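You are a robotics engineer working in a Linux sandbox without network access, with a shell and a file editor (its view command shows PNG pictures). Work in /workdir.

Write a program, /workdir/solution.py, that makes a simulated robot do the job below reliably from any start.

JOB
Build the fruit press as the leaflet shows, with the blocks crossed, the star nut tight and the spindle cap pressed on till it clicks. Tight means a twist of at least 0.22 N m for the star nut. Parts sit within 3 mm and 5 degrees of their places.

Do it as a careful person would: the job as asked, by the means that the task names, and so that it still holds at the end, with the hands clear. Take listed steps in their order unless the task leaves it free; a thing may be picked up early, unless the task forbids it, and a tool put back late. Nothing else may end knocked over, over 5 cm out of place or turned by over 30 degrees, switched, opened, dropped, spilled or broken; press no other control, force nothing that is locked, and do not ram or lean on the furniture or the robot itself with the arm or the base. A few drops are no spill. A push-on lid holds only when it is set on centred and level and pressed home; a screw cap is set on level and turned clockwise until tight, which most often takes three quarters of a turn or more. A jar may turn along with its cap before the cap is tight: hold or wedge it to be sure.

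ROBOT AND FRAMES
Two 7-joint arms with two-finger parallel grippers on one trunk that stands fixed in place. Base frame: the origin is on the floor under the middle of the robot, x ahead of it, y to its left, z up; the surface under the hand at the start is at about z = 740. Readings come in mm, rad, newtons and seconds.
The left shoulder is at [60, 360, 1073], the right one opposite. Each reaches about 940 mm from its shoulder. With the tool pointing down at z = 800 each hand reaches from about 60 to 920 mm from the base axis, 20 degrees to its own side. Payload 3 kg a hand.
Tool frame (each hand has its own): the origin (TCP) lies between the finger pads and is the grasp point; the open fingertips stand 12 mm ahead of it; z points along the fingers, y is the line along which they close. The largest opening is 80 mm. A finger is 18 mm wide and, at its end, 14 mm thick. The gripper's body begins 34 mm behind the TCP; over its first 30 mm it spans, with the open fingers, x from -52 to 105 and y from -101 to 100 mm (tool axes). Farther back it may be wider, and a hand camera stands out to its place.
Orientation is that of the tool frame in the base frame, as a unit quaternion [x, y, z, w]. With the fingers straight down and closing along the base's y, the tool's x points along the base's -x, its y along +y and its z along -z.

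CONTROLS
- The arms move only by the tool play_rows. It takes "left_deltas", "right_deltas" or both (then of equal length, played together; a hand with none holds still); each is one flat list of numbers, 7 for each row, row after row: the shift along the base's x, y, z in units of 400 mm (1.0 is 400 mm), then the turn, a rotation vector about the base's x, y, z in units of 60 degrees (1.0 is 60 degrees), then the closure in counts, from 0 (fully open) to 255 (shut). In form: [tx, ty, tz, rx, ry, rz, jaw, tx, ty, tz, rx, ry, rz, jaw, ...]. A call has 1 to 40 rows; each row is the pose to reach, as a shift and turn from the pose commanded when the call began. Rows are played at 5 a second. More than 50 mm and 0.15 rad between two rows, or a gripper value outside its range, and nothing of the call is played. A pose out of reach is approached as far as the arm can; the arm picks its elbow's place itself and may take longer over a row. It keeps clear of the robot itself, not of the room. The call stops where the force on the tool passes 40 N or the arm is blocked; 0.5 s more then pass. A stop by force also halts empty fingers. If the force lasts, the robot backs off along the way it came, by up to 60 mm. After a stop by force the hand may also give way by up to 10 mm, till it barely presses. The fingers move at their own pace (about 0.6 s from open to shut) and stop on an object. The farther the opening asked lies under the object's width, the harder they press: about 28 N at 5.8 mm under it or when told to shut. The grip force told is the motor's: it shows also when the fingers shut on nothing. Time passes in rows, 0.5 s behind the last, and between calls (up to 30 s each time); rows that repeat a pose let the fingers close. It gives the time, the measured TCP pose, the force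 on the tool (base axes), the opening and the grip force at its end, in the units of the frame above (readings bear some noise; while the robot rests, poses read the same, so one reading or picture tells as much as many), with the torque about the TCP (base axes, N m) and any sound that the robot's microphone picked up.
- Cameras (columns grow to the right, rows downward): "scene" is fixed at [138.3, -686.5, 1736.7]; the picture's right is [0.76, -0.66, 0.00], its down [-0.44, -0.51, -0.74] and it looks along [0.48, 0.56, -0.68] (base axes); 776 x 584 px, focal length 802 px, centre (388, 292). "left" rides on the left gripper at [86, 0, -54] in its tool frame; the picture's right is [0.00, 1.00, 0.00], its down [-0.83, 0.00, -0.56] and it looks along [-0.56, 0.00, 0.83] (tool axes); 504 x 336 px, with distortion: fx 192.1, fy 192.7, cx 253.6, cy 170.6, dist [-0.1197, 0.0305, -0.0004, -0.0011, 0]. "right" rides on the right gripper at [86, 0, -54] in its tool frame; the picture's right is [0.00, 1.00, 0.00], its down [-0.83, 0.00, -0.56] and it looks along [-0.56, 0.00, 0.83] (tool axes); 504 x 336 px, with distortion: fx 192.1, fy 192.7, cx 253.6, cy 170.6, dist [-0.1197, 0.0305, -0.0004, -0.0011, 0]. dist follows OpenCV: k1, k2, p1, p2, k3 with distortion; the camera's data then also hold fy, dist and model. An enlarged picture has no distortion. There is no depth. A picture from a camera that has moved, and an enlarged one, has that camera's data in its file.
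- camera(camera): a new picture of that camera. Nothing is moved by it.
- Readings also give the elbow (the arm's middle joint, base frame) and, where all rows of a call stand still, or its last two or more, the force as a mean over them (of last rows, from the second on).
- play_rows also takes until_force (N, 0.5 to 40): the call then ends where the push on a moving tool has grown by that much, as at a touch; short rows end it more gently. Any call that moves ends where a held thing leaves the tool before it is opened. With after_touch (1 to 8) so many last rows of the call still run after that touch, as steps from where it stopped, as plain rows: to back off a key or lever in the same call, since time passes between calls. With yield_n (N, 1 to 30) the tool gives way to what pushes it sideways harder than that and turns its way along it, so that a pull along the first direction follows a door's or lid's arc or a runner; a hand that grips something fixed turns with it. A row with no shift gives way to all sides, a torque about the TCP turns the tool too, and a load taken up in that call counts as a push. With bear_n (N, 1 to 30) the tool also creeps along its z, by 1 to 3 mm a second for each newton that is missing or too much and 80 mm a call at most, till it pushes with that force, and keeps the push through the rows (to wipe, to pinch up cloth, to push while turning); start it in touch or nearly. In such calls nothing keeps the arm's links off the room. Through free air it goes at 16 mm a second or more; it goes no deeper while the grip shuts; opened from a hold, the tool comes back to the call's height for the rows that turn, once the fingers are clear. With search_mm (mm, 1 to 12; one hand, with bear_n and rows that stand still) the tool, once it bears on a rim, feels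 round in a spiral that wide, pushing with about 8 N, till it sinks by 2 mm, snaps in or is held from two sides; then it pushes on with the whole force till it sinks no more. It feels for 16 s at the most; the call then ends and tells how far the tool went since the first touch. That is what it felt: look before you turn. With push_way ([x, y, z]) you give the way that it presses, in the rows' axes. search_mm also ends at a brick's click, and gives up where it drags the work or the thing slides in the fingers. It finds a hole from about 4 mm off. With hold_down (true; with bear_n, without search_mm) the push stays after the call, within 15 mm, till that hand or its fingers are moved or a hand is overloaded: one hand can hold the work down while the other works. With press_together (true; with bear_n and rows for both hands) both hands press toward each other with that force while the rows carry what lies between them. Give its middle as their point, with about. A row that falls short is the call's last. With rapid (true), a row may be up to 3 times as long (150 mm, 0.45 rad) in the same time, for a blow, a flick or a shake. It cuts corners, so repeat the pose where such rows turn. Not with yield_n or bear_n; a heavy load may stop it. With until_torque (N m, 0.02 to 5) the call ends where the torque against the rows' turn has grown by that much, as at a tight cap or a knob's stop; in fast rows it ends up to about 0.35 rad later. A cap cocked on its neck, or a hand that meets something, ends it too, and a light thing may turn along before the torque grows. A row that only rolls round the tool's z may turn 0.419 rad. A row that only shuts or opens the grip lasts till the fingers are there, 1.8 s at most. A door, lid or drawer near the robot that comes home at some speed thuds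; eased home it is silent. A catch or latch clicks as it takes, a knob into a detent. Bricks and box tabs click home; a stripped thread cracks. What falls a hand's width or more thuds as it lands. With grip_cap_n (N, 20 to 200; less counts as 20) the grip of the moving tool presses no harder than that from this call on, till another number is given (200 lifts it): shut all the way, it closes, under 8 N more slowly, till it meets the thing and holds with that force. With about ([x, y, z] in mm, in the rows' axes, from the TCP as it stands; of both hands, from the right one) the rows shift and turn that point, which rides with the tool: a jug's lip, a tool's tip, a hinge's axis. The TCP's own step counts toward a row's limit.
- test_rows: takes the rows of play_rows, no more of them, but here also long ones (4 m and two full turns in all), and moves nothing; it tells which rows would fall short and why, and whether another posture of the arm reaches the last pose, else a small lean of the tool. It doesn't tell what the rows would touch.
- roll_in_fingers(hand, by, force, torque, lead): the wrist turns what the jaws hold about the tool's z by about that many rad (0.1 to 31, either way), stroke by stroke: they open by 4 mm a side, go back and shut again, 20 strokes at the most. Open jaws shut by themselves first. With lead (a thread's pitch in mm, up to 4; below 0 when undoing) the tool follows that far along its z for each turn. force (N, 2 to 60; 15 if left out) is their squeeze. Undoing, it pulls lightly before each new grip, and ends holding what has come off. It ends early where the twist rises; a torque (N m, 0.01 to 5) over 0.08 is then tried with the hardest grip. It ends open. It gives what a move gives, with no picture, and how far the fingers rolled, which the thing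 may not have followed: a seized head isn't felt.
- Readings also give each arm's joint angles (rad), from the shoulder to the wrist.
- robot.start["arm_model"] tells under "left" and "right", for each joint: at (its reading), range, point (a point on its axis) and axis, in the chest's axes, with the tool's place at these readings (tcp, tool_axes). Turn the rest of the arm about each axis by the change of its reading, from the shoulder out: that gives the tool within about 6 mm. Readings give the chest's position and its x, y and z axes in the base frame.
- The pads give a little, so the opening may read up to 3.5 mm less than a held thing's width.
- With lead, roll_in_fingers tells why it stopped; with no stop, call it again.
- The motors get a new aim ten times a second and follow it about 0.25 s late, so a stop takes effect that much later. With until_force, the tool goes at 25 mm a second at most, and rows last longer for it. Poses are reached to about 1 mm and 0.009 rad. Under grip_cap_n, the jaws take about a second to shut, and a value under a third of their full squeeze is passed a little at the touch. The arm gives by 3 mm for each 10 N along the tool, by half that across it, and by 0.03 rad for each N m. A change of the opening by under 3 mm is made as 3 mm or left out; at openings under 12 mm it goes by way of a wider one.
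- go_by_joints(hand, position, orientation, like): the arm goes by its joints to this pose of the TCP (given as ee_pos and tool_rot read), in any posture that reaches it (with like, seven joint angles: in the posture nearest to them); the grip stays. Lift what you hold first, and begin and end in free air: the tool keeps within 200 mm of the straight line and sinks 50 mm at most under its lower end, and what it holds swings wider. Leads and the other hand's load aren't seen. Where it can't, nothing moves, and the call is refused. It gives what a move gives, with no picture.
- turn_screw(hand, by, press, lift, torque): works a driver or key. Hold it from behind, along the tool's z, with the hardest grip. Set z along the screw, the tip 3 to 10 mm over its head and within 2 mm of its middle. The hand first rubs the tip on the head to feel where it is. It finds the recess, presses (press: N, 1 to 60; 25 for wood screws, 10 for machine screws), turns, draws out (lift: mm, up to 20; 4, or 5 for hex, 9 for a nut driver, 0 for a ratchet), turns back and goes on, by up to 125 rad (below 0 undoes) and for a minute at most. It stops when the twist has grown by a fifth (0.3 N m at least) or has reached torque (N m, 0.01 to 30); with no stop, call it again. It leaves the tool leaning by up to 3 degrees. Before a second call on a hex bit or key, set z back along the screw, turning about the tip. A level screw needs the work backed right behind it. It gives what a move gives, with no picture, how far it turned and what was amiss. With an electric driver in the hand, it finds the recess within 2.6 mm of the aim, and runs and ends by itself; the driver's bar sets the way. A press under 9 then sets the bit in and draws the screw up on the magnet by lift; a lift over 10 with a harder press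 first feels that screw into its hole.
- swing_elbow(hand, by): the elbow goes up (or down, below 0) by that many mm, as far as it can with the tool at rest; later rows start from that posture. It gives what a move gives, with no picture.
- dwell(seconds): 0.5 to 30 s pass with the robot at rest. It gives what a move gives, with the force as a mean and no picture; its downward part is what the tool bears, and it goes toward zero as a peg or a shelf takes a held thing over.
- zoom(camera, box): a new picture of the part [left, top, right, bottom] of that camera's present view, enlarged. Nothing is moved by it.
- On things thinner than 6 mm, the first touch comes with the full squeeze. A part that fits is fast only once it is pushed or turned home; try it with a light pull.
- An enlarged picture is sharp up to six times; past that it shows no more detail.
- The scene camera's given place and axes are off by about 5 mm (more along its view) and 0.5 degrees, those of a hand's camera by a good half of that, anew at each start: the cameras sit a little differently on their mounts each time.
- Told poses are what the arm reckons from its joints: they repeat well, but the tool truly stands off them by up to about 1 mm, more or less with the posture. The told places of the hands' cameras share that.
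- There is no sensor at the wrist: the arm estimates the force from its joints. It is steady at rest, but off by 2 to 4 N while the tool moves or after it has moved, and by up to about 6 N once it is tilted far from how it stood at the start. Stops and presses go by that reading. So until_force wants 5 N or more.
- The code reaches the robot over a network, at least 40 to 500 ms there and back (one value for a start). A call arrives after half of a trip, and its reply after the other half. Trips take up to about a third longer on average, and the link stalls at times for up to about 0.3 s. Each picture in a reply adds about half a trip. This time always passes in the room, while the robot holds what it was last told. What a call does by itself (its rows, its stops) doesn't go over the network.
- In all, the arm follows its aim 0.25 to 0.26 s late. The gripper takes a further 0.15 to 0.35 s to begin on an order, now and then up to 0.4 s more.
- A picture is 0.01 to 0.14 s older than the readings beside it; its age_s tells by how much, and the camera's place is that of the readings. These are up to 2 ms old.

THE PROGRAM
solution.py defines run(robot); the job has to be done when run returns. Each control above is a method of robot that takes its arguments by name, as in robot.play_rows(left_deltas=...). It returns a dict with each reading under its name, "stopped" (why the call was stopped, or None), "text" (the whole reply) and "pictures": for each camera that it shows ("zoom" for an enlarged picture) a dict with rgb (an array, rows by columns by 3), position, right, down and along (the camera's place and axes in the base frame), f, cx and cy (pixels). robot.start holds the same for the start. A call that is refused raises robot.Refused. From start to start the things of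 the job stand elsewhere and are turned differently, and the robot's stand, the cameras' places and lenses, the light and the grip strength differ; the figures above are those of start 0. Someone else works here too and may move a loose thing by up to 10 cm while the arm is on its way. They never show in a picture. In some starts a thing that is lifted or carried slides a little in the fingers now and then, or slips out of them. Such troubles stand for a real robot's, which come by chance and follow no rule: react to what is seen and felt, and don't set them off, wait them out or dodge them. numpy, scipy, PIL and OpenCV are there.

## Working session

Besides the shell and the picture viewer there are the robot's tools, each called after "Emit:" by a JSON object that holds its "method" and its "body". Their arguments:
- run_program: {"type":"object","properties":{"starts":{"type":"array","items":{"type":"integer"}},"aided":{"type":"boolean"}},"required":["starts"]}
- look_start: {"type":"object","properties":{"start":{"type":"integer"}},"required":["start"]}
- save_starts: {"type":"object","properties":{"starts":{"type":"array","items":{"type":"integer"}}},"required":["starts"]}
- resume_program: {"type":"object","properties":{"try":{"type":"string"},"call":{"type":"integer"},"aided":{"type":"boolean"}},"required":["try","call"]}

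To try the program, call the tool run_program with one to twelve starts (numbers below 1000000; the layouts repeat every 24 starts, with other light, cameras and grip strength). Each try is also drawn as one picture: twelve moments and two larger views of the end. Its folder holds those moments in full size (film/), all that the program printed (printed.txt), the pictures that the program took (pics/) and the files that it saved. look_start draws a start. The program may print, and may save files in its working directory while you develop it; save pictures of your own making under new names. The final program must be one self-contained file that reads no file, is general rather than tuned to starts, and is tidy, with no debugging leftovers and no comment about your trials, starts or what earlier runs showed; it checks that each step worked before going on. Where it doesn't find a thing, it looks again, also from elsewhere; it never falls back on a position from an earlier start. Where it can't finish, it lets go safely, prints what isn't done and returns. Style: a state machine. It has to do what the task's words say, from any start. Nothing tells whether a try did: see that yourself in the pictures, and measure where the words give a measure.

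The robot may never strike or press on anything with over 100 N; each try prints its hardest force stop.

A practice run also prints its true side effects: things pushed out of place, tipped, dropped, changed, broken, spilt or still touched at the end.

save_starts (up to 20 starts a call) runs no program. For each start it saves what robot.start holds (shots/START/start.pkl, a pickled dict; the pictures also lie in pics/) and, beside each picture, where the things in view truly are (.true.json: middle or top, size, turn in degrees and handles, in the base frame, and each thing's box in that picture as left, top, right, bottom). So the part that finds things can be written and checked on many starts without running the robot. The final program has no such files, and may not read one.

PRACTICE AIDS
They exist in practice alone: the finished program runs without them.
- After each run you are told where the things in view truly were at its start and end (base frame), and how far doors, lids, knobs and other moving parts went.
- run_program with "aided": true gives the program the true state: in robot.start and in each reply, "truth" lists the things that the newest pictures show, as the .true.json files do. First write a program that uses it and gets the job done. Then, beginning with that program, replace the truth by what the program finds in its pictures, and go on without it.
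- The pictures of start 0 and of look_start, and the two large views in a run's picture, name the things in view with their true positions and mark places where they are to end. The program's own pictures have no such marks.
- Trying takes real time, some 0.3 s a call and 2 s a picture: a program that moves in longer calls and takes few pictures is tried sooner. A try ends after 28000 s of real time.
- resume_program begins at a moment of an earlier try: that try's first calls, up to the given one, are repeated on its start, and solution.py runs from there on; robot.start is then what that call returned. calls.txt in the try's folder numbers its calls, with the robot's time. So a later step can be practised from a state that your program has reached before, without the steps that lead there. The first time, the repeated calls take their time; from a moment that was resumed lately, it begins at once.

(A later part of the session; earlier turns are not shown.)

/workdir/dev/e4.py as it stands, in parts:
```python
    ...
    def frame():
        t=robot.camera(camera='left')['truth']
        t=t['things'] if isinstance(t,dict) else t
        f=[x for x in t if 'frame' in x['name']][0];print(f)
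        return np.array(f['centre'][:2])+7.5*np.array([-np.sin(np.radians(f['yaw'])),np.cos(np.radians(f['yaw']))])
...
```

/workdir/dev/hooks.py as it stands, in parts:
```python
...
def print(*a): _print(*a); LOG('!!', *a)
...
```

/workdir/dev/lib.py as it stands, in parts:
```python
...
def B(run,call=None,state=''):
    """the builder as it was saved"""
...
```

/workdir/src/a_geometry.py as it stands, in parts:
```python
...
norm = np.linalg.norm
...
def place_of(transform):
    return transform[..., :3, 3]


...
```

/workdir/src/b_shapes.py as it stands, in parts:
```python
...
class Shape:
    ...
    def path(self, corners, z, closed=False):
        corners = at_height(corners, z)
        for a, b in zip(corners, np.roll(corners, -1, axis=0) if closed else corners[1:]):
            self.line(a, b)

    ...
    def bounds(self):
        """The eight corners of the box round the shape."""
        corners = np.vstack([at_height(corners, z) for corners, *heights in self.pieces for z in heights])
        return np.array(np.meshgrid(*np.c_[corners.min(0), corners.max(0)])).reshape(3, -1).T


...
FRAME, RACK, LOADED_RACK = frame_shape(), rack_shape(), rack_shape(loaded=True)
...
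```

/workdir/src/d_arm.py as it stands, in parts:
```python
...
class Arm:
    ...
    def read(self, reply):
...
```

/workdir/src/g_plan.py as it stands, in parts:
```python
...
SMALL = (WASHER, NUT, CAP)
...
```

Emit:
{"method": "run_program", "body": {"starts": [12,13,14,15,16,17,18,19,20,21,22,23]}}

```text
start 12: the program ran to its end; ended at 1345 s after 629 calls; force stops 0; side effects: none; picture: runs/027_start12/film.png
truly, at the start (base frame, mm): fruit press frame middle [732.0, -43.0, 833.0], turned -106.0 degrees; press stave middle [802.0, 335.0, 790.0], turned -1.0 degrees; press stave middle [801.0, 285.0, 790.0], turned -1.0 degrees; press stave middle [800.0, 235.0, 790.0], turned -1.0 degrees; press stave middle [800.0, 185.0, 790.0], turned -1.0 degrees; press stave middle [799.0, 135.0, 790.0], turned -1.0 degrees; press stave middle [727.0, 336.0, 790.0], turned -1.0 degrees; press stave middle [726.0, 286.0, 790.0], turned -1.0 degrees; press stave middle [725.0, 236.0, 790.0], turned -1.0 degrees; press stave middle [725.0, 186.0, 790.0], turned -1.0 degrees; press stave middle [724.0, 136.0, 790.0], turned -1.0 degrees; drain plate middle [792.0, -255.0, 753.0], turned -85.0 degrees; half plate middle [832.0, -379.0, 767.0], turned -85.0 degrees; press block middle [692.0, -264.0, 753.0], turned -85.0 degrees; half plate middle [753.0, -386.0, 767.0], turned -85.0 degrees; press block middle [627.0, -270.0, 753.0], turned -85.0 degrees
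truly, at the end (base frame, mm): fruit press frame middle [614.0, -48.0, 833.0], turned -105.0 degrees; press stave middle [676.0, -47.0, 840.0], turned -87.0 degrees; press stave middle [667.0, -81.0, 840.0], turned -123.0 degrees; press stave middle [605.0, -103.0, 840.0], turned -16.0 degrees; press stave middle [600.0, 3.0, 840.0], turned 21.0 degrees; press stave middle [572.0, -19.0, 840.0], turned 57.0 degrees; press stave middle [576.0, -84.0, 840.0], turned -51.0 degrees; press stave middle [634.0, 4.0, 840.0], turned -15.0 degrees; press stave middle [564.0, -53.0, 840.0], turned 93.0 degrees; press stave middle [640.0, -102.0, 840.0], turned 21.0 degrees; press stave middle [663.0, -14.0, 840.0], turned -51.0 degrees; drain plate middle [620.0, -50.0, 809.0], turned -115.0 degrees; half plate middle [643.0, -56.0, 827.0], turned -106.0 degrees; press block middle [619.0, -49.0, 859.0], turned 165.0 degrees; half plate middle [597.0, -42.0, 827.0], turned 75.0 degrees; press block middle [619.0, -49.0, 877.0], turned -106.0 degrees
choose: the left arm stopped on its way: stopped in row 8 (left hand): the arm was blocked (forearm on something outside); the commanded pose is now the measured one
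choose: the left arm stopped on its way: stopped in row 3 (left hand): the arm was blocked; the commanded pose is now the measured one
pick: the block doesn't show where it was
examine: the block is not there
survey: the right arm stopped on its way: stopped in row 2 (left hand): the arm was blocked (forearm on something outside); the commanded pose is now the measured one
gauge: the left arm stopped on its way: stopped in row 2 (left hand): the arm was blocked; the commanded pose is now the measured one
gauge: the left arm stopped on its way: stopped in row 2 (left hand): the arm was blocked; the commanded pose is now the measured one
no block is in sight
no hand can bring a star nut to its place
no hand can bring a star nut to its place
no hand can bring a star nut to its place
no hand can bring a star nut to its place
no hand can bring a star nut to its place
Not done: a star nut is not in place; a spindle cap is not in place; the star nut is not tight; the cap has not clicked
built 16 calls 629 t 1344.7

start 13: the program ran to its end; ended at 1267 s after 605 calls; force stops 0; side effects: none; picture: runs/027_start13/film.png
truly, at the start (base frame, mm): fruit press frame middle [736.0, 13.0, 833.0], turned -89.0 degrees; press stave middle [820.0, 390.0, 790.0], turned 0.0 degrees; press stave middle [820.0, 340.0, 790.0], turned 0.0 degrees; press stave middle [820.0, 290.0, 790.0], turned 0.0 degrees; press stave middle [820.0, 240.0, 790.0], turned 0.0 degrees; press stave middle [820.0, 190.0, 790.0], turned 0.0 degrees; press stave middle [745.0, 390.0, 790.0], turned 0.0 degrees; press stave middle [745.0, 340.0, 790.0], turned 0.0 degrees; press stave middle [745.0, 290.0, 790.0], turned 0.0 degrees; press stave middle [745.0, 240.0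, 790.0], turned 0.0 degrees; press stave middle [745.0, 190.0, 790.0], turned 0.0 degrees; drain plate middle [799.0, -188.0, 753.0], turned -82.0 degrees; half plate middle [846.0, -310.0, 767.0], turned -82.0 degrees; press block middle [700.0, -203.0, 753.0], turned -82.0 degrees; half plate middle [767.0, -321.0, 767.0], turned -82.0 degrees; press block middle [636.0, -212.0, 753.0], turned -82.0 degrees
truly, at the end (base frame, mm): fruit press frame middle [629.0, 22.0, 833.0], turned -89.0 degrees; press stave middle [689.0, 6.0, 840.0], turned -107.0 degrees; press stave middle [582.0, 4.0, 840.0], turned 109.0 degrees; press stave middle [602.0, -24.0, 840.0], turned -35.0 degrees; press stave middle [636.0, -34.0, 840.0], turned 1.0 degrees; press stave middle [600.0, 67.0, 840.0], turned 38.0 degrees; press stave middle [687.0, 41.0, 840.0], turned -71.0 degrees; press stave middle [666.0, 68.0, 840.0], turned -35.0 degrees; press stave middle [634.0, 78.0, 840.0], turned 1.0 degrees; press stave middle [581.0, 38.0, 840.0], turned 73.0 degrees; press stave middle [669.0, -23.0, 840.0], turned 37.0 degrees; drain plate middle [635.0, 22.0, 809.0], turned -81.0 degrees; half plate middle [660.0, 24.0, 827.0], turned -88.0 degrees; press block middle [634.0, 23.0, 859.0], turned 1.0 degrees; half plate middle [611.0, 22.0, 827.0], turned 91.0 degrees; press block middle [635.0, 23.0, 877.0], turned -89.0 degrees
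no hand can bring a washer to its place
no hand can bring a washer to its place
no hand can bring a washer to its place
no hand can bring a washer to its place
no hand can bring a washer to its place
no hand can bring a washer to its place
no hand can bring a washer to its place
Not done: a washer is not in place; a star nut is not in place; a spindle cap is not in place; the star nut is not tight; the cap has not clicked
built 15 calls 605 t 1266.9

start 14: the program ran to its end; ended at 1437 s after 803 calls; force stops 0; side effects: none; picture: runs/027_start14/film.png
truly, at the start (base frame, mm): fruit press frame middle [751.0, -47.0, 833.0], turned -112.0 degrees; press stave middle [820.0, 340.0, 790.0], turned 0.0 degrees; press stave middle [820.0, 290.0, 790.0], turned 0.0 degrees; press stave middle [820.0, 240.0, 790.0], turned 0.0 degrees; press stave middle [820.0, 190.0, 790.0], turned 0.0 degrees; press stave middle [820.0, 140.0, 790.0], turned 0.0 degrees; press stave middle [745.0, 340.0, 790.0], turned 0.0 degrees; press stave middle [745.0, 290.0, 790.0], turned 0.0 degrees; press stave middle [745.0, 240.0, 790.0], turned 0.0 degrees; press stave middle [745.0, 190.0, 790.0], turned 0.0 degrees; press stave middle [745.0, 140.0, 790.0], turned 0.0 degrees; drain plate middle [820.0, -265.0, 753.0], turned -92.0 degrees; half plate middle [845.0, -392.0, 767.0], turned -92.0 degrees; press block middle [720.0, -262.0, 753.0], turned -92.0 degrees; half plate middle [765.0, -390.0, 767.0], turned -92.0 degrees; press block middle [655.0, -260.0, 753.0], turned -92.0 degrees
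truly, at the end (base frame, mm): fruit press frame middle [642.0, -46.0, 833.0], turned -110.0 degrees; press stave middle [694.0, -16.0, 840.0], turned -56.0 degrees; press stave middle [691.0, -82.0, 840.0], turned 52.0 degrees; press stave middle [591.0, -45.0, 840.0], turned 88.0 degrees; press stave middle [628.0, -99.0, 840.0], turned -20.0 degrees; press stave middle [662.0, -101.0, 840.0], turned 16.0 degrees; press stave middle [601.0, -79.0, 840.0], turned -57.0 degrees; press stave middle [703.0, -50.0, 840.0], turned -92.0 degrees; press stave middle [666.0, 5.0, 840.0], turned -20.0 degrees; press stave middle [632.0, 6.0, 840.0], turned 16.0 degrees; press stave middle [602.0, -13.0, 840.0], turned 52.0 degrees; drain plate middle [648.0, -48.0, 809.0], turned -107.0 degrees; half plate middle [670.0, -56.0, 827.0], turned -110.0 degrees; press block middle [648.0, -47.0, 877.0], turned 69.0 degrees; half plate middle [625.0, -40.0, 827.0], turned 70.0 degrees; press block middle [647.0, -47.0, 859.0], turned -21.0 degrees
calibrate: the frame doesn't show where it was
insert: the left arm stopped on its way: stopped in row 4 (left hand): the held thing left the tool; the commanded pose is now the measured one
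pick: the star nut doesn't show where it was
The fruit press is built.
built 18 calls 803 t 1437.4

start 15: the program ran to its end; ended at 1381 s after 787 calls; force stops 4, the hardest at 40 N; side effects: press drain is still touched; picture: runs/027_start15/film.png
truly, at the start (base frame, mm): fruit press frame middle [724.0, 91.0, 833.0], turned -98.0 degrees; press stave middle [820.0, 490.0, 790.0], turned 0.0 degrees; press stave middle [820.0, 440.0, 790.0], turned 0.0 degrees; press stave middle [820.0, 390.0, 790.0], turned 0.0 degrees; press stave middle [820.0, 340.0, 790.0], turned 0.0 degrees; press stave middle [820.0, 290.0, 790.0], turned 0.0 degrees; press stave middle [745.0, 490.0, 790.0], turned 0.0 degrees; press stave middle [745.0, 440.0, 790.0], turned 0.0 degrees; press stave middle [745.0, 390.0, 790.0], turned 0.0 degrees; press stave middle [745.0, 340.0, 790.0], turned 0.0 degrees; press stave middle [745.0, 290.0, 790.0], turned 0.0 degrees; drain plate middle [801.0, -110.0, 753.0], turned -88.0 degrees; half plate middle [836.0, -236.0, 767.0], turned -88.0 degrees; press block middle [701.0, -114.0, 753.0], turned -88.0 degrees; half plate middle [756.0, -239.0, 767.0], turned -88.0 degrees; press block middle [636.0, -117.0, 753.0], turned -88.0 degrees
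truly, at the end (base frame, mm): fruit press frame middle [621.0, 56.0, 833.0], turned -97.0 degrees; press stave middle [820.0, 490.0, 790.0], turned 0.0 degrees; press stave middle [820.0, 440.0, 790.0], turned 0.0 degrees; press stave middle [820.0, 390.0, 790.0], turned 0.0 degrees; press stave middle [820.0, 340.0, 790.0], turned 0.0 degrees; press stave middle [820.0, 290.0, 790.0], turned 0.0 degrees; press stave middle [745.0, 490.0, 790.0], turned 0.0 degrees; press stave middle [745.0, 440.0, 790.0], turned 0.0 degrees; press stave middle [745.0, 390.0, 790.0], turned 0.0 degrees; press stave middle [745.0, 340.0, 790.0], turned 0.0 degrees; press stave middle [745.0, 290.0, 790.0], turned 0.0 degrees; drain plate middle [861.0, -127.0, 760.0], turned -87.0 degrees; half plate middle [837.0, -235.0, 767.0], turned -88.0 degrees; press block middle [703.0, -114.0, 753.0], turned -88.0 degrees; half plate middle [758.0, -238.0, 767.0], turned -88.0 degrees; press block middle [638.0, -116.0, 753.0], turned -88.0 degrees
insert: the drain plate doesn't go in
insert: the drain plate doesn't go in
insert: the drain plate doesn't go in
insert: the drain plate doesn't go in
insert: the drain plate doesn't go in
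insert: the drain plate doesn't go in
set_down: the drain plate has not come to stand
set_down: the drain plate has not come to stand
set_down: the drain plate has not come to stand
set_down: the drain plate has not come to stand
set_down: the drain plate doesn't show where it was
insert: the drain plate doesn't go in
insert: the drain plate doesn't go in
set_down: the drain plate has not come to stand
set_down: the right arm stopped on its way: it fell short
set_down: the right arm stopped on its way: it fell short
pick: the drain plate doesn't show where it was
examine: the drain plate is not there
insert: the drain plate doesn't go in
set_down: the drain plate has not come to stand
set_down: the right arm stopped on its way: stopped in row 2 (right hand): the force on the tool passed its limit at 40 N (the readings are from after the stop); the commanded pose is now the measured one
set_down: the right arm stopped on its way: stopped in row 4 (right hand): the force on the tool passed its limit at 40 N (the readings are from after the stop); the commanded pose is now the measured one
set_down: the right arm stopped on its way: it fell short
set_down: the right arm stopped on its way: stopped in row 3 (right hand): the force on the tool passed its limit at 40 N (the readings are from after the stop); the commanded pose is now the measured one
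set_down: the right arm stopped on its way: it fell short
set_down: the right arm stopped on its way: it fell short
set_down: the right arm stopped on its way: it fell short
set_down: the right arm stopped on its way: stopped in row 3 (right hand): the force on the tool passed its limit at 40 N (the readings are from after the stop); the commanded pose is now the measured one
Not done: a drain plate is not in place; a half plate is not in place; a half plate is not in place; a stave is not in place; a stave is not in place; a stave is not in place; a stave is not in place; a stave is not in place; a stave is not in place; a stave is not in place; a stave is not in place; a stave is not in place; a stave is not in place; a block is not in place; a block is not in place; a washer is not in place; a star nut is not in place; a spindle cap is not in place; the star nut is not tight; the cap has not clicked
built 0 calls 787 t 1380.6

start 16: the program ran to its end; ended at 1309 s after 761 calls; force stops 0; side effects: none; picture: runs/027_start16/film.png
truly, at the start (base frame, mm): fruit press frame middle [728.0, -48.0, 833.0], turned -83.0 degrees; press stave middle [817.0, 341.0, 790.0], turned 0.0 degrees; press stave middle [817.0, 291.0, 790.0], turned 0.0 degrees; press stave middle [817.0, 241.0, 790.0], turned 0.0 degrees; press stave middle [816.0, 191.0, 790.0], turned 0.0 degrees; press stave middle [816.0, 141.0, 790.0], turned 0.0 degrees; press stave middle [742.0, 342.0, 790.0], turned 0.0 degrees; press stave middle [742.0, 292.0, 790.0], turned 0.0 degrees; press stave middle [742.0, 242.0, 790.0], turned 0.0 degrees; press stave middle [741.0, 192.0, 790.0], turned 0.0 degrees; press stave middle [741.0, 142.0, 790.0], turned 0.0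 degrees; drain plate middle [796.0, -255.0, 753.0], turned -86.0 degrees; half plate middle [834.0, -380.0, 767.0], turned -86.0 degrees; press block middle [696.0, -262.0, 753.0], turned -86.0 degrees; half plate middle [754.0, -385.0, 767.0], turned -86.0 degrees; press block middle [631.0, -266.0, 753.0], turned -86.0 degrees
truly, at the end (base frame, mm): fruit press frame middle [630.0, -86.0, 833.0], turned -82.0 degrees; press stave middle [687.0, -61.0, 840.0], turned 116.0 degrees; press stave middle [674.0, -126.0, 840.0], turned 43.0 degrees; press stave middle [581.0, -75.0, 840.0], turned 79.0 degrees; press stave middle [629.0, -30.0, 840.0], turned 7.0 degrees; press stave middle [644.0, -141.0, 840.0], turned 7.0 degrees; press stave middle [585.0, -109.0, 840.0], turned -65.0 degrees; press stave middle [692.0, -95.0, 840.0], turned -101.0 degrees; press stave middle [663.0, -35.0, 840.0], turned -29.0 degrees; press stave middle [610.0, -135.0, 840.0], turned -29.0 degrees; press stave middle [597.0, -45.0, 840.0], turned 44.0 degrees; drain plate middle [636.0, -85.0, 809.0], turned 131.0 degrees; half plate middle [661.0, -81.0, 827.0], turned -82.0 degrees; press block middle [636.0, -84.0, 877.0], turned 97.0 degrees; half plate middle [612.0, -89.0, 827.0], turned 98.0 degrees; press block middle [635.0, -85.0, 859.0], turned -172.0 degrees
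set_down: the right arm stopped on its way: stopped in row 5 (right hand): the held thing left the tool; the commanded pose is now the measured one
The fruit press is built.
built 18 calls 761 t 1308.6

start 17: the program ran to its end; ended at 1493 s after 752 calls; force stops 0; side effects: none; picture: runs/027_start17/film.png
truly, at the start (base frame, mm): fruit press frame middle [751.0, 99.0, 833.0], turned -88.0 degrees; press stave middle [820.0, 490.0, 790.0], turned 0.0 degrees; press stave middle [820.0, 440.0, 790.0], turned 0.0 degrees; press stave middle [820.0, 390.0, 790.0], turned 0.0 degrees; press stave middle [820.0, 340.0, 790.0], turned 0.0 degrees; press stave middle [820.0, 290.0, 790.0], turned 0.0 degrees; press stave middle [745.0, 490.0, 790.0], turned 0.0 degrees; press stave middle [745.0, 440.0, 790.0], turned 0.0 degrees; press stave middle [745.0, 390.0, 790.0], turned 0.0 degrees; press stave middle [745.0, 340.0, 790.0], turned 0.0 degrees; press stave middle [745.0, 290.0, 790.0], turned 0.0 degrees; drain plate middle [799.0, -93.0, 753.0], turned -89.0 degrees; half plate middle [831.0, -219.0, 767.0], turned -89.0 degrees; press block middle [699.0, -95.0, 753.0], turned -89.0 degrees; half plate middle [751.0, -221.0, 767.0], turned -89.0 degrees; press block middle [634.0, -96.0, 753.0], turned -89.0 degrees
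truly, at the end (base frame, mm): fruit press frame middle [627.0, 74.0, 833.0], turned -89.0 degrees; press stave middle [664.0, 121.0, 840.0], turned -34.0 degrees; press stave middle [631.0, 130.0, 840.0], turned 2.0 degrees; press stave middle [634.0, 19.0, 840.0], turned 1.0 degrees; press stave middle [578.0, 90.0, 840.0], turned 74.0 degrees; press stave middle [599.0, 119.0, 840.0], turned 37.0 degrees; press stave middle [686.0, 93.0, 840.0], turned 110.0 degrees; press stave middle [601.0, 29.0, 840.0], turned -34.0 degrees; press stave middle [580.0, 56.0, 840.0], turned 109.0 degrees; press stave middle [687.0, 59.0, 840.0], turned 73.0 degrees; press stave middle [666.0, 29.0, 840.0], turned 38.0 degrees; drain plate middle [633.0, 75.0, 809.0], turned -119.0 degrees; half plate middle [657.0, 75.0, 827.0], turned -89.0 degrees; press block middle [633.0, 74.0, 877.0], turned 91.0 degrees; half plate middle [610.0, 75.0, 827.0], turned 91.0 degrees; press block middle [632.0, 74.0, 859.0], turned -179.0 degrees
pick: the drain plate doesn't show where it was
examine: the drain plate is not there
The fruit press is built.
built 18 calls 752 t 1493.1

start 18: the program ran to its end; ended at 1385 s after 789 calls; force stops 0; side effects: none; picture: runs/027_start18/film.png
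truly, at the start (base frame, mm): fruit press frame middle [754.0, 110.0, 833.0], turned -90.0 degrees; press stave middle [820.0, 490.0, 790.0], turned 0.0 degrees; press stave middle [820.0, 440.0, 790.0], turned 0.0 degrees; press stave middle [820.0, 390.0, 790.0], turned 0.0 degrees; press stave middle [820.0, 340.0, 790.0], turned 0.0 degrees; press stave middle [820.0, 290.0, 790.0], turned 0.0 degrees; press stave middle [745.0, 490.0, 790.0], turned 0.0 degrees; press stave middle [745.0, 440.0, 790.0], turned 0.0 degrees; press stave middle [745.0, 390.0, 790.0], turned 0.0 degrees; press stave middle [745.0, 340.0, 790.0], turned 0.0 degrees; press stave middle [745.0, 290.0, 790.0], turned 0.0 degrees; drain plate middle [818.0, -111.0, 753.0], turned -92.0 degrees; half plate middle [843.0, -239.0, 767.0], turned -92.0 degrees; press block middle [718.0, -108.0, 753.0], turned -92.0 degrees; half plate middle [763.0, -237.0, 767.0], turned -92.0 degrees; press block middle [653.0, -106.0, 753.0], turned -92.0 degrees
truly, at the end (base frame, mm): fruit press frame middle [626.0, 66.0, 833.0], turned -93.0 degrees; press stave middle [668.0, 109.0, 840.0], turned -39.0 degrees; press stave middle [635.0, 122.0, 840.0], turned -3.0 degrees; press stave middle [629.0, 10.0, 840.0], turned -4.0 degrees; press stave middle [684.0, 45.0, 840.0], turned 69.0 degrees; press stave middle [602.0, 112.0, 840.0], turned 33.0 degrees; press stave middle [686.0, 79.0, 840.0], turned 105.0 degrees; press stave middle [596.0, 22.0, 840.0], turned -40.0 degrees; press stave middle [578.0, 52.0, 840.0], turned 104.0 degrees; press stave middle [579.0, 86.0, 840.0], turned 69.0 degrees; press stave middle [662.0, 19.0, 840.0], turned 32.0 degrees; drain plate middle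 [632.0, 66.0, 809.0], turned -141.0 degrees; half plate middle [657.0, 63.0, 827.0], turned -94.0 degrees; press block middle [632.0, 66.0, 859.0], turned 177.0 degrees; half plate middle [608.0, 68.0, 827.0], turned 87.0 degrees; press block middle [632.0, 66.0, 877.0], turned 86.0 degrees
pick: the star nut doesn't show where it was
no hand can bring a spindle cap to its place
no hand can bring a spindle cap to its place
The fruit press is built.
built 18 calls 789 t 1384.9

start 19: the program ran to its end; ended at 1091 s after 566 calls; force stops 0; side effects: press half2 on the floor; picture: runs/027_start19/film.png
truly, at the start (base frame, mm): fruit press frame middle [736.0, 13.0, 833.0], turned -107.0 degrees; press stave middle [820.0, 390.0, 790.0], turned 0.0 degrees; press stave middle [820.0, 340.0, 790.0], turned 0.0 degrees; press stave middle [820.0, 290.0, 790.0], turned 0.0 degrees; press stave middle [820.0, 240.0, 790.0], turned 0.0 degrees; press stave middle [820.0, 190.0, 790.0], turned 0.0 degrees; press stave middle [745.0, 390.0, 790.0], turned 0.0 degrees; press stave middle [745.0, 340.0, 790.0], turned 0.0 degrees; press stave middle [745.0, 290.0, 790.0], turned 0.0 degrees; press stave middle [745.0, 240.0, 790.0], turned 0.0 degrees; press stave middle [745.0, 190.0, 790.0], turned 0.0 degrees; drain plate middle [802.0, -204.0, 753.0], turned -90.0 degrees; half plate middle [832.0, -330.0, 767.0], turned -90.0 degrees; press block middle [702.0, -204.0, 753.0], turned -90.0 degrees; half plate middle [752.0, -331.0, 767.0], turned -90.0 degrees; press block middle [637.0, -205.0, 753.0], turned -90.0 degrees
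truly, at the end (base frame, mm): fruit press frame middle [642.0, -8.0, 833.0], turned -106.0 degrees; press stave middle [820.0, 390.0, 790.0], turned 0.0 degrees; press stave middle [820.0, 340.0, 790.0], turned 0.0 degrees; press stave middle [820.0, 290.0, 790.0], turned 0.0 degrees; press stave middle [820.0, 240.0, 790.0], turned 0.0 degrees; press stave middle [820.0, 190.0, 790.0], turned 0.0 degrees; press stave middle [745.0, 390.0, 790.0], turned 0.0 degrees; press stave middle [745.0, 340.0, 790.0], turned 0.0 degrees; press stave middle [745.0, 290.0, 790.0], turned 0.0 degrees; press stave middle [745.0, 240.0, 790.0], turned 0.0 degrees; press stave middle [745.0, 190.0, 790.0], turned 0.0 degrees; drain plate middle [649.0, -10.0, 809.0], turned -104.0 degrees; half plate middle [625.0, -2.0, 827.0], turned 74.0 degrees; press block middle [702.0, -204.0, 753.0], turned -90.0 degrees; half plate middle [222.0, 214.0, 23.0], turned -155.0 degrees; press block middle [637.0, -205.0, 753.0], turned -90.0 degrees
insert: the right arm stopped on its way: stopped in row 4 (right hand): the held thing left the tool; the commanded pose is now the measured one
no half plate is in sight
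no half plate is in sight
no half plate is in sight
no half plate is in sight
no half plate is in sight
no half plate is in sight
no half plate is in sight
Not done: a half plate is not in place; a stave is not in place; a stave is not in place; a stave is not in place; a stave is not in place; a stave is not in place; a stave is not in place; a stave is not in place; a stave is not in place; a stave is not in place; a stave is not in place; a block is not in place; a block is not in place; a washer is not in place; a star nut is not in place; a spindle cap is not in place; the star nut is not tight; the cap has not clicked
built 2 calls 566 t 1090.7

start 20: the program ran to its end; ended at 1483 s after 758 calls; force stops 0; side effects: none; picture: runs/027_start20/film.png
truly, at the start (base frame, mm): fruit press frame middle [742.0, 54.0, 833.0], turned -92.0 degrees; press stave middle [820.0, 440.0, 790.0], turned 0.0 degrees; press stave middle [820.0, 390.0, 790.0], turned 0.0 degrees; press stave middle [820.0, 340.0, 790.0], turned 0.0 degrees; press stave middle [820.0, 290.0, 790.0], turned 0.0 degrees; press stave middle [820.0, 240.0, 790.0], turned 0.0 degrees; press stave middle [745.0, 440.0, 790.0], turned 0.0 degrees; press stave middle [745.0, 390.0, 790.0], turned 0.0 degrees; press stave middle [745.0, 340.0, 790.0], turned 0.0 degrees; press stave middle [745.0, 290.0, 790.0], turned 0.0 degrees; press stave middle [745.0, 240.0, 790.0], turned 0.0 degrees; drain plate middle [796.0, -140.0, 753.0], turned -86.0 degrees; half plate middle [834.0, -265.0, 767.0], turned -86.0 degrees; press block middle [696.0, -147.0, 753.0], turned -86.0 degrees; half plate middle [754.0, -270.0, 767.0], turned -86.0 degrees; press block middle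 [632.0, -151.0, 753.0], turned -86.0 degrees
truly, at the end (base frame, mm): fruit press frame middle [637.0, 23.0, 833.0], turned -92.0 degrees; press stave middle [678.0, 67.0, 840.0], turned -38.0 degrees; press stave middle [608.0, -21.0, 840.0], turned -38.0 degrees; press stave middle [645.0, 79.0, 840.0], turned -3.0 degrees; press stave middle [640.0, -32.0, 840.0], turned -2.0 degrees; press stave middle [612.0, 70.0, 840.0], turned 33.0 degrees; press stave middle [697.0, 38.0, 840.0], turned -75.0 degrees; press stave middle [695.0, 4.0, 840.0], turned -110.0 degrees; press stave middle [590.0, 8.0, 840.0], turned 106.0 degrees; press stave middle [590.0, 42.0, 840.0], turned 70.0 degrees; press stave middle [674.0, -24.0, 840.0], turned 34.0 degrees; drain plate middle [643.0, 23.0, 809.0], turned -127.0 degrees; half plate middle [667.0, 22.0, 827.0], turned -92.0 degrees; press block middle [644.0, 24.0, 859.0], turned 177.0 degrees; half plate middle [620.0, 24.0, 827.0], turned 88.0 degrees; press block middle [643.0, 24.0, 877.0], turned 87.0 degrees
pick: the spindle cap lies otherwise than it seemed
The fruit press is built.
built 18 calls 758 t 1482.4

start 21: the program ran to its end; ended at 1558 s after 886 calls; force stops 3, the hardest at 40 N; side effects: none; picture: runs/027_start21/film.png
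truly, at the start (base frame, mm): fruit press frame middle [753.0, 50.0, 833.0], turned -89.0 degrees; press stave middle [820.0, 440.0, 790.0], turned 0.0 degrees; press stave middle [820.0, 390.0, 790.0], turned 0.0 degrees; press stave middle [820.0, 340.0, 790.0], turned 0.0 degrees; press stave middle [820.0, 290.0, 790.0], turned 0.0 degrees; press stave middle [820.0, 240.0, 790.0], turned 0.0 degrees; press stave middle [745.0, 440.0, 790.0], turned 0.0 degrees; press stave middle [745.0, 390.0, 790.0], turned 0.0 degrees; press stave middle [745.0, 340.0, 790.0], turned 0.0 degrees; press stave middle [745.0, 290.0, 790.0], turned 0.0 degrees; press stave middle [745.0, 240.0, 790.0], turned 0.0 degrees; drain plate middle [804.0, -152.0, 753.0], turned -87.0 degrees; half plate middle [838.0, -277.0, 767.0], turned -87.0 degrees; press block middle [704.0, -156.0, 753.0], turned -87.0 degrees; half plate middle [759.0, -281.0, 767.0], turned -87.0 degrees; press block middle [639.0, -159.0, 753.0], turned -87.0 degrees
truly, at the end (base frame, mm): fruit press frame middle [623.0, 64.0, 833.0], turned -88.0 degrees; press stave middle [661.0, 111.0, 840.0], turned -33.0 degrees; press stave middle [577.0, 44.0, 840.0], turned 111.0 degrees; press stave middle [627.0, 120.0, 840.0], turned 3.0 degrees; press stave middle [683.0, 49.0, 840.0], turned 75.0 degrees; press stave middle [594.0, 107.0, 840.0], turned 38.0 degrees; press stave middle [681.0, 84.0, 840.0], turned 110.0 degrees; press stave middle [599.0, 17.0, 840.0], turned -34.0 degrees; press stave middle [631.0, 9.0, 840.0], turned 2.0 degrees; press stave middle [575.0, 78.0, 840.0], turned 74.0 degrees; press stave middle [664.0, 20.0, 840.0], turned 39.0 degrees; drain plate middle [630.0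, 64.0, 809.0], turned -85.0 degrees; half plate middle [653.0, 65.0, 827.0], turned -88.0 degrees; press block middle [629.0, 64.0, 859.0], turned 2.0 degrees; half plate middle [604.0, 62.0, 827.0], turned 92.0 degrees; press block middle [629.0, 65.0, 877.0], turned -88.0 degrees
pick: the fingers met something over the washer
pick: the left arm stopped on its way: stopped in row 4 (left hand): the force on the tool passed its limit at 40 N (the readings are from after the stop); the commanded pose is now the measured one
pick: the fingers met something over the washer
pick: the fingers met something over the washer
pick: the fingers met something over the washer
pick: the fingers met something over the washer
slide: the left arm stopped on its way: stopped in row 8 (left hand): the force on the tool passed its limit at 40 N (the readings are from after the stop); the commanded pose is now the measured one
slide: the left arm stopped on its way: stopped in row 9 (left hand): the force on the tool passed its limit at 40 N (the readings are from after the stop); the commanded pose is now the measured one
The fruit press is built.
built 18 calls 886 t 1558.2

start 22: the program ran to its end; ended at 1089 s after 627 calls; force stops 0; side effects: none; picture: runs/027_start22/film.png
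truly, at the start (base frame, mm): fruit press frame middle [740.0, 78.0, 833.0], turned -80.0 degrees; press stave middle [820.0, 440.0, 790.0], turned 0.0 degrees; press stave middle [820.0, 390.0, 790.0], turned 0.0 degrees; press stave middle [820.0, 340.0, 790.0], turned 0.0 degrees; press stave middle [820.0, 290.0, 790.0], turned 0.0 degrees; press stave middle [820.0, 240.0, 790.0], turned 0.0 degrees; press stave middle [745.0, 440.0, 790.0], turned 0.0 degrees; press stave middle [745.0, 390.0, 790.0], turned 0.0 degrees; press stave middle [745.0, 340.0, 790.0], turned 0.0 degrees; press stave middle [745.0, 290.0, 790.0], turned 0.0 degrees; press stave middle [745.0, 240.0, 790.0], turned 0.0 degrees; drain plate middle [806.0, -123.0, 753.0], turned -89.0 degrees; half plate middle [838.0, -249.0, 767.0], turned -89.0 degrees; press block middle [706.0, -125.0, 753.0], turned -89.0 degrees; half plate middle [758.0, -251.0, 767.0], turned -89.0 degrees; press block middle [641.0, -127.0, 753.0], turned -89.0 degrees
truly, at the end (base frame, mm): fruit press frame middle [637.0, 62.0, 833.0], turned -80.0 degrees; press stave middle [698.0, 57.0, 840.0], turned -97.0 degrees; press stave middle [594.0, 36.0, 840.0], turned 119.0 degrees; press stave middle [619.0, 12.0, 840.0], turned -26.0 degrees; press stave middle [653.0, 8.0, 840.0], turned 10.0 degrees; press stave middle [602.0, 102.0, 840.0], turned 46.0 degrees; press stave middle [693.0, 90.0, 840.0], turned 119.0 degrees; press stave middle [667.0, 114.0, 840.0], turned -25.0 degrees; press stave middle [633.0, 118.0, 840.0], turned 10.0 degrees; press stave middle [588.0, 70.0, 840.0], turned 82.0 degrees; press stave middle [684.0, 24.0, 840.0], turned 47.0 degrees; drain plate middle [643.0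, 64.0, 809.0], turned -93.0 degrees; half plate middle [668.0, 68.0, 827.0], turned -79.0 degrees; press block middle [643.0, 64.0, 859.0], turned -169.0 degrees; half plate middle [620.0, 60.0, 827.0], turned 101.0 degrees; press block middle [643.0, 63.0, 877.0], turned -80.0 degrees
no hand can bring a washer to its place
no hand can bring a washer to its place
no hand can bring a washer to its place
no hand can bring a washer to its place
no hand can bring a washer to its place
no hand can bring a washer to its place
no hand can bring a washer to its place
Not done: a washer is not in place; a star nut is not in place; a spindle cap is not in place; the star nut is not tight; the cap has not clicked
built 15 calls 627 t 1089.3

start 23: the program ran to its end; ended at 1587 s after 794 calls; force stops 0; side effects: none; picture: runs/027_start23/film.png
truly, at the start (base frame, mm): fruit press frame middle [747.0, 18.0, 833.0], turned -101.0 degrees; press stave middle [820.0, 390.0, 790.0], turned 0.0 degrees; press stave middle [820.0, 340.0, 790.0], turned 0.0 degrees; press stave middle [820.0, 290.0, 790.0], turned 0.0 degrees; press stave middle [820.0, 240.0, 790.0], turned 0.0 degrees; press stave middle [820.0, 190.0, 790.0], turned 0.0 degrees; press stave middle [745.0, 390.0, 790.0], turned 0.0 degrees; press stave middle [745.0, 340.0, 790.0], turned 0.0 degrees; press stave middle [745.0, 290.0, 790.0], turned 0.0 degrees; press stave middle [745.0, 240.0, 790.0], turned 0.0 degrees; press stave middle [745.0, 190.0, 790.0], turned 0.0 degrees; drain plate middle [800.0, -213.0, 753.0], turned -90.0 degrees; half plate middle [829.0, -340.0, 767.0], turned -90.0 degrees; press block middle [700.0, -213.0, 753.0], turned -90.0 degrees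; half plate middle [749.0, -340.0, 767.0], turned -90.0 degrees; press block middle [635.0, -213.0, 753.0], turned -90.0 degrees
truly, at the end (base frame, mm): fruit press frame middle [638.0, 2.0, 833.0], turned -100.0 degrees; press stave middle [603.0, -38.0, 840.0], turned -46.0 degrees; press stave middle [653.0, 56.0, 840.0], turned -10.0 degrees; press stave middle [684.0, 40.0, 840.0], turned 134.0 degrees; press stave middle [588.0, -7.0, 840.0], turned 98.0 degrees; press stave middle [668.0, -50.0, 840.0], turned 26.0 degrees; press stave middle [694.0, -25.0, 840.0], turned -118.0 degrees; press stave middle [634.0, -54.0, 840.0], turned -10.0 degrees; press stave middle [699.0, 9.0, 840.0], turned 98.0 degrees; press stave middle [619.0, 51.0, 840.0], turned 26.0 degrees; press stave middle [594.0, 27.0, 840.0], turned 62.0 degrees; drain plate middle [643.0, 1.0, 809.0], turned -100.0 degrees; half plate middle [667.0, -2.0, 827.0], turned -100.0 degrees; press block middle [644.0, 1.0, 859.0], turned 169.0 degrees; half plate middle [620.0, 5.0, 827.0], turned 80.0 degrees; press block middle [644.0, 2.0, 877.0], turned -101.0 degrees
pick: the fingers met something over the stave
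pick: the fingers met something over the stave
The fruit press is built.
built 18 calls 794 t 1586.8
```

```bash
cd /workdir; cp -r src bak/src_027; export OMP_NUM_THREADS=1 OPENBLAS_NUM_THREADS=1; for s in 12 13 18 22; do echo "--- $s"; grep -E "found" runs/027_start$s/log.txt | cut -c1-420 | sed -n '1p;$p'; grep -E "^== PICK" runs/027_start$s/log.txt | grep -v -E "stave|half|drain" | cut -c1-200; done
```

```text
--- 12
   found [('frame', [738, -38, 742]), ('rack', [759, 236, 750]), ('drain plate', [793, -246, 742]), ('half plate', [730, -379, 742]), ('half plate', [809, -371, 742]), ('block', [628, -263, 742]), ('block', [693, -256, 742]), ('star nut', [536, 185, 742]), ('washer', [686, 423, 742]), ('spindle cap', [844, 165, 742])] ['(844.5 164.5 742.0|0.0 -0.0 -0.0)']
   found [('frame', [619, -51, 740]), ('drain plate', [619, -51, 799]), ('half plate', [619, -51, 804]), ('half plate', [619, -51, 803]), ('block', [619, -51, 851]), ('block', [619, -51, 870]), ('washer', [619, -51, 888]), ('rack', [759, 236, 750]), ('spindle cap', [844, 165, 742]), ('star nut', [537, 187, 742])] ['(537.1 186.9 742.0|-0.0 -0.0 33.1)']
== PICK #32 t91 cpu39 frame right grip 2 (736.0 -43.5 739.8|0.0 0.0 -105.5) -> (617.6 -45.4 739.8|0.0 0.0 -105.5) cost 0.6
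== PICK #425 t910 cpu118 block right grip 0 (628.2 -263.2 742.0|0.0 0.0 95.5) -> (-0.0 0.0 110.0|0.0 -0.0 -90.0) cost 2.0
== PICK #443 t957 cpu131 block right grip 0 (693.4 -255.8 742.0|0.0 -0.0 -84.5) -> (-0.0 0.0 110.0|0.0 -0.0 -90.0) cost 2.1
== PICK #506 t1082 cpu148 block right grip 0 (644.9 -330.0 744.1|-0.3 -0.4 91.7) -> (0.0 0.0 128.0|0.0 -0.0 180.0) cost 0.3
== PICK #528 t1137 cpu152 washer left grip 2 (686.4 423.3 742.0|0.0 0.0 -90.0) -> (0.0 -0.0 146.0|-0.0 -0.0 -30.0) cost 0.0
--- 13
   found [('frame', [744, 19, 742]), ('rack', [785, 295, 750]), ('drain plate', [803, -183, 742]), ('half plate', [821, -311, 742]), ('half plate', [740, -322, 742]), ('block', [697, -198, 742]), ('block', [634, -205, 742]), ('star nut', [554, 287, 742]), ('spindle cap', [912, 306, 742]), ('washer', [942, 411, 742])] ['(942.1 411.5 742.0|0.0 0.0 -0.0)']
   found [('frame', [635, 25, 741]), ('drain plate', [635, 25, 800]), ('half plate', [635, 25, 803]), ('half plate', [635, 25, 804]), ('block', [635, 25, 852]), ('block', [635, 25, 870]), ('rack', [785, 295, 750]), ('star nut', [554, 287, 742]), ('spindle cap', [912, 306, 742]), ('washer', [940, 407, 742])] ['(939.9 407.1 742.0|-0.0 0.0 -0.0)']
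== PICK #37 t108 cpu43 frame left grip 2 (742.1 14.1 740.6|0.0 0.0 -88.6) -> (634.3 18.8 740.6|0.0 0.0 -88.6) cost 1.3
== PICK #427 t905 cpu113 block right grip 0 (697.3 -198.4 742.0|0.0 -0.0 98.1) -> (-0.0 0.0 110.0|0.0 -0.0 -90.0) cost 2.3
== PICK #451 t952 cpu119 block right grip 0 (634.0 -204.5 742.0|0.0 -0.0 97.9) -> (-0.0 0.0 128.0|0.0 0.0 180.0) cost 0.4
--- 18
   found [('frame', [761, 108, 742]), ('rack', [783, 387, 750]), ('drain plate', [821, -119, 742]), ('half plate', [738, -232, 742]), ('half plate', [821, -237, 742]), ('block', [650, -102, 742]), ('block', [716, -103, 742]), ('star nut', [888, 504, 742]), ('washer', [859, 590, 742]), ('spindle cap', [676, 520, 742])] ['(675.8 520.0 742.0|0.0 0.0 -0.0)']
   found [('frame', [632, 65, 740]), ('drain plate', [632, 65, 799]), ('half plate', [632, 65, 803]), ('half plate', [632, 65, 805]), ('block', [632, 65, 852]), ('block', [632, 65, 869]), ('washer', [632, 65, 887]), ('star nut', [632, 65, 897]), ('rack', [783, 387, 750]), ('spindle cap', [675, 523, 742])] ['(675.3 522.9 742.0|0.0 -0.0 -0.0)']
== PICK #32 t77 cpu35 frame right grip 2 (759.9 111.4 740.1|-0.0 -0.0 -90.7) -> (630.9 65.9 740.1|-0.0 -0.0 -90.7) cost 1.3
== PICK #447 t732 cpu115 block right grip 0 (715.6 -103.4 742.0|-0.0 0.0 -91.4) -> (-0.0 0.0 110.0|-0.0 0.0 -90.0) cost 2.4
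== PICK #479 t786 cpu122 block right grip 0 (650.3 -101.7 742.0|0.0 -0.0 -91.5) -> (0.0 0.0 128.0|0.0 -0.0 180.0) cost 1.2
== PICK #510 t842 cpu128 washer left grip 4 (859.2 590.0 742.0|-0.0 0.0 -150.0) -> (0.0 -0.0 146.0|-0.0 -0.0 -45.0) cost 0.3
== PICK #533 t875 cpu130 star nut left grip 3 (888.3 503.9 742.0|0.0 -0.0 167.6) -> (-0.0 0.0 167.0|-0.0 -0.0 -0.0) cost 2.2
== PICK #548 t906 cpu153 star nut left grip 3 (883.7 505.4 741.8|15.2 -2.0 166.9) -> (-0.0 0.0 167.0|-0.0 -0.0 -0.0) cost 2.1
== PICK #756 t1333 cpu174 spindle cap left grip 2 (674.9 518.7 750.3|-0.3 -0.2 -104.3) -> (-0.0 0.0 178.0|-0.0 0.0 -30.0) cost 0.3
--- 22
   found [('frame', [741, 80, 742]), ('rack', [782, 338, 750]), ('drain plate', [801, -120, 742]), ('half plate', [810, -247, 742]), ('half plate', [730, -249, 742]), ('block', [702, -123, 742]), ('block', [637, -125, 742]), ('star nut', [899, 440, 742]), ('washer', [893, 148, 742]), ('spindle cap', [579, 479, 742])] ['(578.6 478.7 742.0|-0.0 0.0 -0.0)']
   found [('frame', [642, 63, 740]), ('drain plate', [642, 63, 799]), ('half plate', [642, 63, 803]), ('half plate', [642, 63, 804]), ('block', [642, 63, 851]), ('block', [642, 63, 870]), ('rack', [782, 338, 750]), ('star nut', [899, 440, 742]), ('spindle cap', [579, 479, 742]), ('washer', [893, 152, 742])] ['(893.0 151.9 742.0|-0.0 -0.0 0.0)']
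== PICK #34 t91 cpu42 frame left grip 2 (746.2 80.6 739.0|0.0 0.0 -80.0) -> (641.4 59.1 739.0|0.0 0.0 -80.0) cost 1.5
== PICK #460 t799 cpu118 block right grip 0 (701.8 -123.0 742.0|-0.0 0.0 -88.5) -> (0.0 0.0 110.0|0.0 0.0 -90.0) cost 2.1
== PICK #484 t844 cpu124 block right grip 0 (636.7 -124.6 742.0|-0.0 0.0 -88.6) -> (0.0 0.0 128.0|0.0 0.0 -0.0) cost 0.6
```

View /workdir/runs/027_start13/film.png

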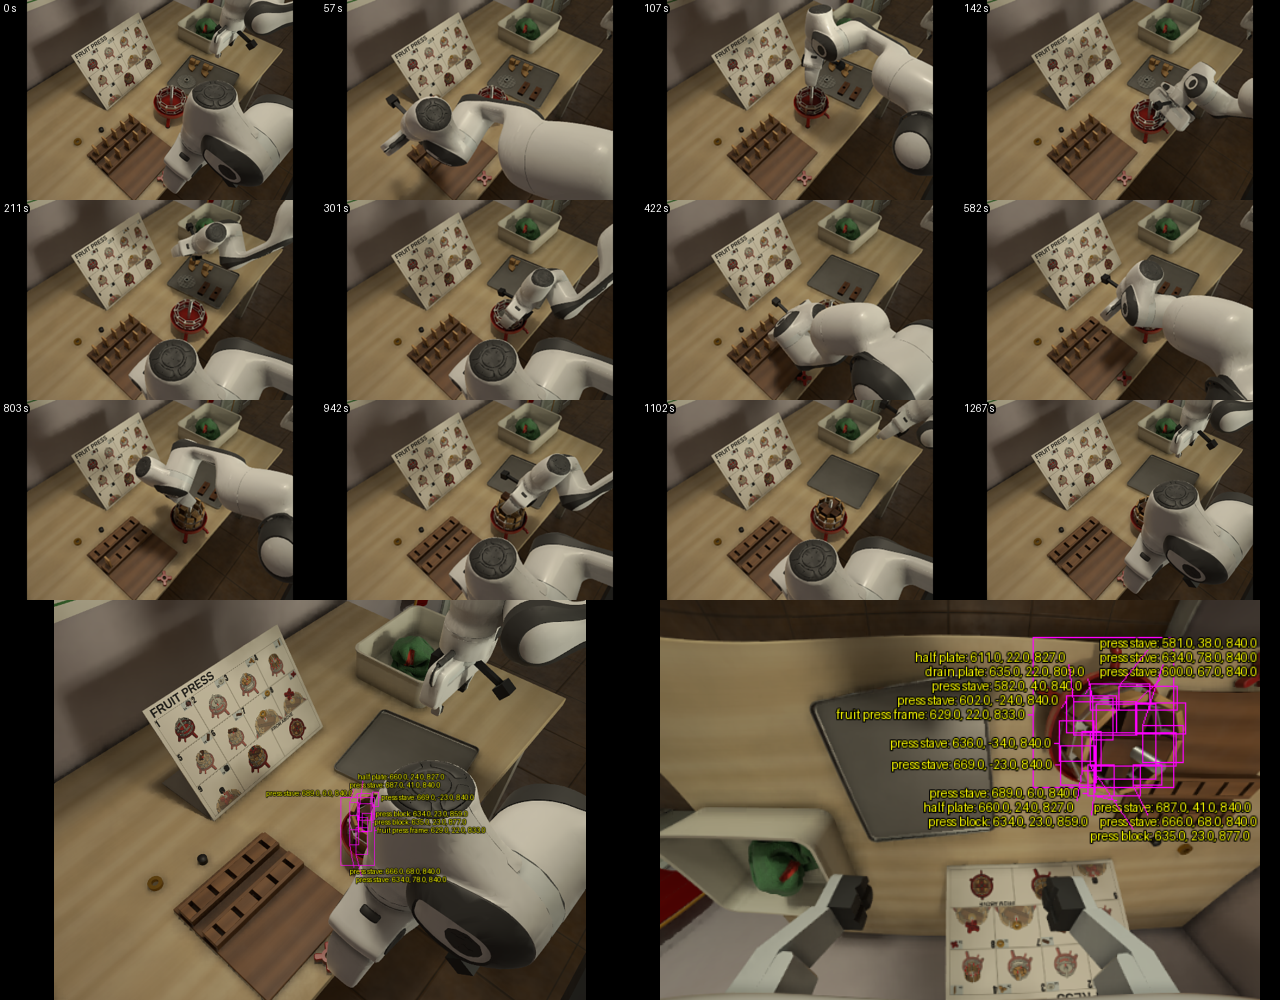

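```bash
cd /workdir; export OMP_NUM_THREADS=1 OPENBLAS_NUM_THREADS=1; cat > dev/l1.py <<'E'
exec(open('/workdir/dev/lib.py').read())
for d in sorted(glob.glob('/workdir/runs/023*'))+sorted(glob.glob('/workdir/runs/027*')):
    f=sorted(glob.glob(d+'/st/*_choose.pkl'))[0];n=os.path.basename(d)
    b=B(n+'/',int(os.path.basename(f)[:4]),'choose');sh=b.arms['left'].shoulder;b=b.bench
    print(n[-2:],'F',place_of(b.frame.pose)[:2].round(),'R',place_of(b.rack.pose)[:2].round(),' '.join('%s%s d%.0f'%(t.kind.name[:2],place_of(t.pose).round().astype(int),norm(place_of(t.pose)+(0,0,12)-sh)) for k in SMALL for t in b.loose if t.kind is k))
print(sh,RACK.bounds.min(0),RACK.bounds.max(0))
E
python dev/l1.py; grep -n "def hand_skin" -A32 src/b_shapes.py; grep -n "def hand_screens" -B12 -A14 src/b_shapes.py | head -60
```

```text
24 F [746.  89.] R [779. 384.] wa[700 560 742] d742 st[879 524 742] d894 sp[684 426 750] d700
25 F [742. 119.] R [767. 387.] wa[670 280 750] d689 st[546 394 742] d582 sp[861 478 742] d870
26 F [746. -21.] R [762. 250.] wa[910 346 742] d908 st[593 349 750] d617 sp[673 165 750] d714
27 F [734. -54.] R [781. 242.] wa[561 -23 742] d707 st[893 366 742] d892 sp[544 235 742] d593
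28 F [731. 107.] R [782. 389.] wa[880 189 742] d896 st[655 552 742] d702 sp[832 236 742] d844
29 F [749. -30.] R [784. 239.] wa[555 282 742] d594 st[633 125 750] d693 sp[624 413 742] d651
30 F [757. 178.] R [785. 438.] wa[583 491 750] d622 st[628 405 750] d649 sp[586 284 742] d620
31 F [739.  59.] R [781. 338.] wa[588 223 750] d628 st[890 167 742] d910 sp[589 432 750] d618
32 F [755.  51.] R [779. 331.] wa[672 234 750] d698 st[887 489 742] d896 sp[912 384 742] d910
33 F [732. -44.] R [779. 241.] wa[905 318 742] d904 st[897  89 742] d936 sp[674  83 742] d746
34 F [749.  16.] R [759. 292.] wa[670 507 742] d704 st[570  31 742] d685 sp[653 455 742] d680
35 F [750.  43.] R [756. 344.] wa[873 422 742] d876 st[872 296 742] d875 sp[666 410 750] d683
12 F [738. -38.] R [759. 236.] wa[686 423 742] d706 st[536 185 742] d599 sp[844 165 742] d869
13 F [744.  19.] R [785. 295.] wa[942 411 742] d939 st[554 287 742] d593 sp[912 306 742] d911
14 F [755. -49.] R [781. 239.] wa[604 435 742] d635 st[568 113 742] d649 sp[584 302 750] d612
15 F [726.  92.] R [778. 392.] wa[879 183 742] d896 st[904 469 742] d909 sp[857 577 742] d885
16 F [734. -47.] R [779. 239.] wa[748  86 742] d806 st[551 131 742] d628 sp[890 230 742] d898
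17 F [758. 100.] R [784. 387.] wa[612 266 750] d641 st[678 239 742] d706 sp[636 549 742] d686
18 F [761. 108.] R [783. 387.] wa[859 590 742] d891 st[888 504 742] d899 sp[676 520 742] d712
19 F [744.  14.] R [784. 292.] wa[548  98 742] d639 st[566 366 742] d598 sp[571  53 742] d676
20 F [752.  52.] R [785. 341.] wa[682 272 750] d701 st[743 525 742] d772 sp[902 364 742] d900
21 F [757.  46.] R [782. 338.] wa[719 169 742] d756 st[565 166 742] d628 sp[831 523 742] d850
22 F [741.  80.] R [782. 338.] wa[893 148 742] d917 st[899 440 742] d902 sp[579 479 742] d620
23 F [749.  17.] R [780. 295.] wa[596 408 750] d622 st[875 435 742] d879 sp[559 176 742] d620
[  60.   360.  1073.1] [-204. -129.  -10.] [ 79. 129.  20.]
278:def hand_skin(width):
279-    return np.vstack([BODY_SKIN, *(apply(finger, FINGER_SKIN) for finger in fingers_at(width))])
280-
281-
262-FRAME, RACK, LOADED_RACK = frame_shape(), rack_shape(), rack_shape(loaded=True)
263-PALM, BRACKET, FINGER = palm_shape(), bracket_shape(), finger_shape()
264-PALM_IN_TOOL = pose(rotvec=(PI / 2, 0, 0))
265-BODY_SKIN = apply(PALM_IN_TOOL, np.vstack([PALM.skin(), BRACKET.skin(10.0)]))
266-FINGER_SKIN = FINGER.skin(4.0)
267-
268-
269-def fingers_at(width):
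270-    finger = shift(y=width / 2) @ pose(rotvec=np.full(3, 2 * PI / 3 / np.sqrt(3)))
271-    return finger, upright((0, 0, 0), PI) @ finger
272-
273-
274:def hand_screens(tool, width):
275-    return [(PALM, tool @ PALM_IN_TOOL), *((FINGER, tool @ finger) for finger in fingers_at(width))]
276-
277-
278-def hand_skin(width):
279-    return np.vstack([BODY_SKIN, *(apply(finger, FINGER_SKIN) for finger in fingers_at(width))])
280-
281-
```

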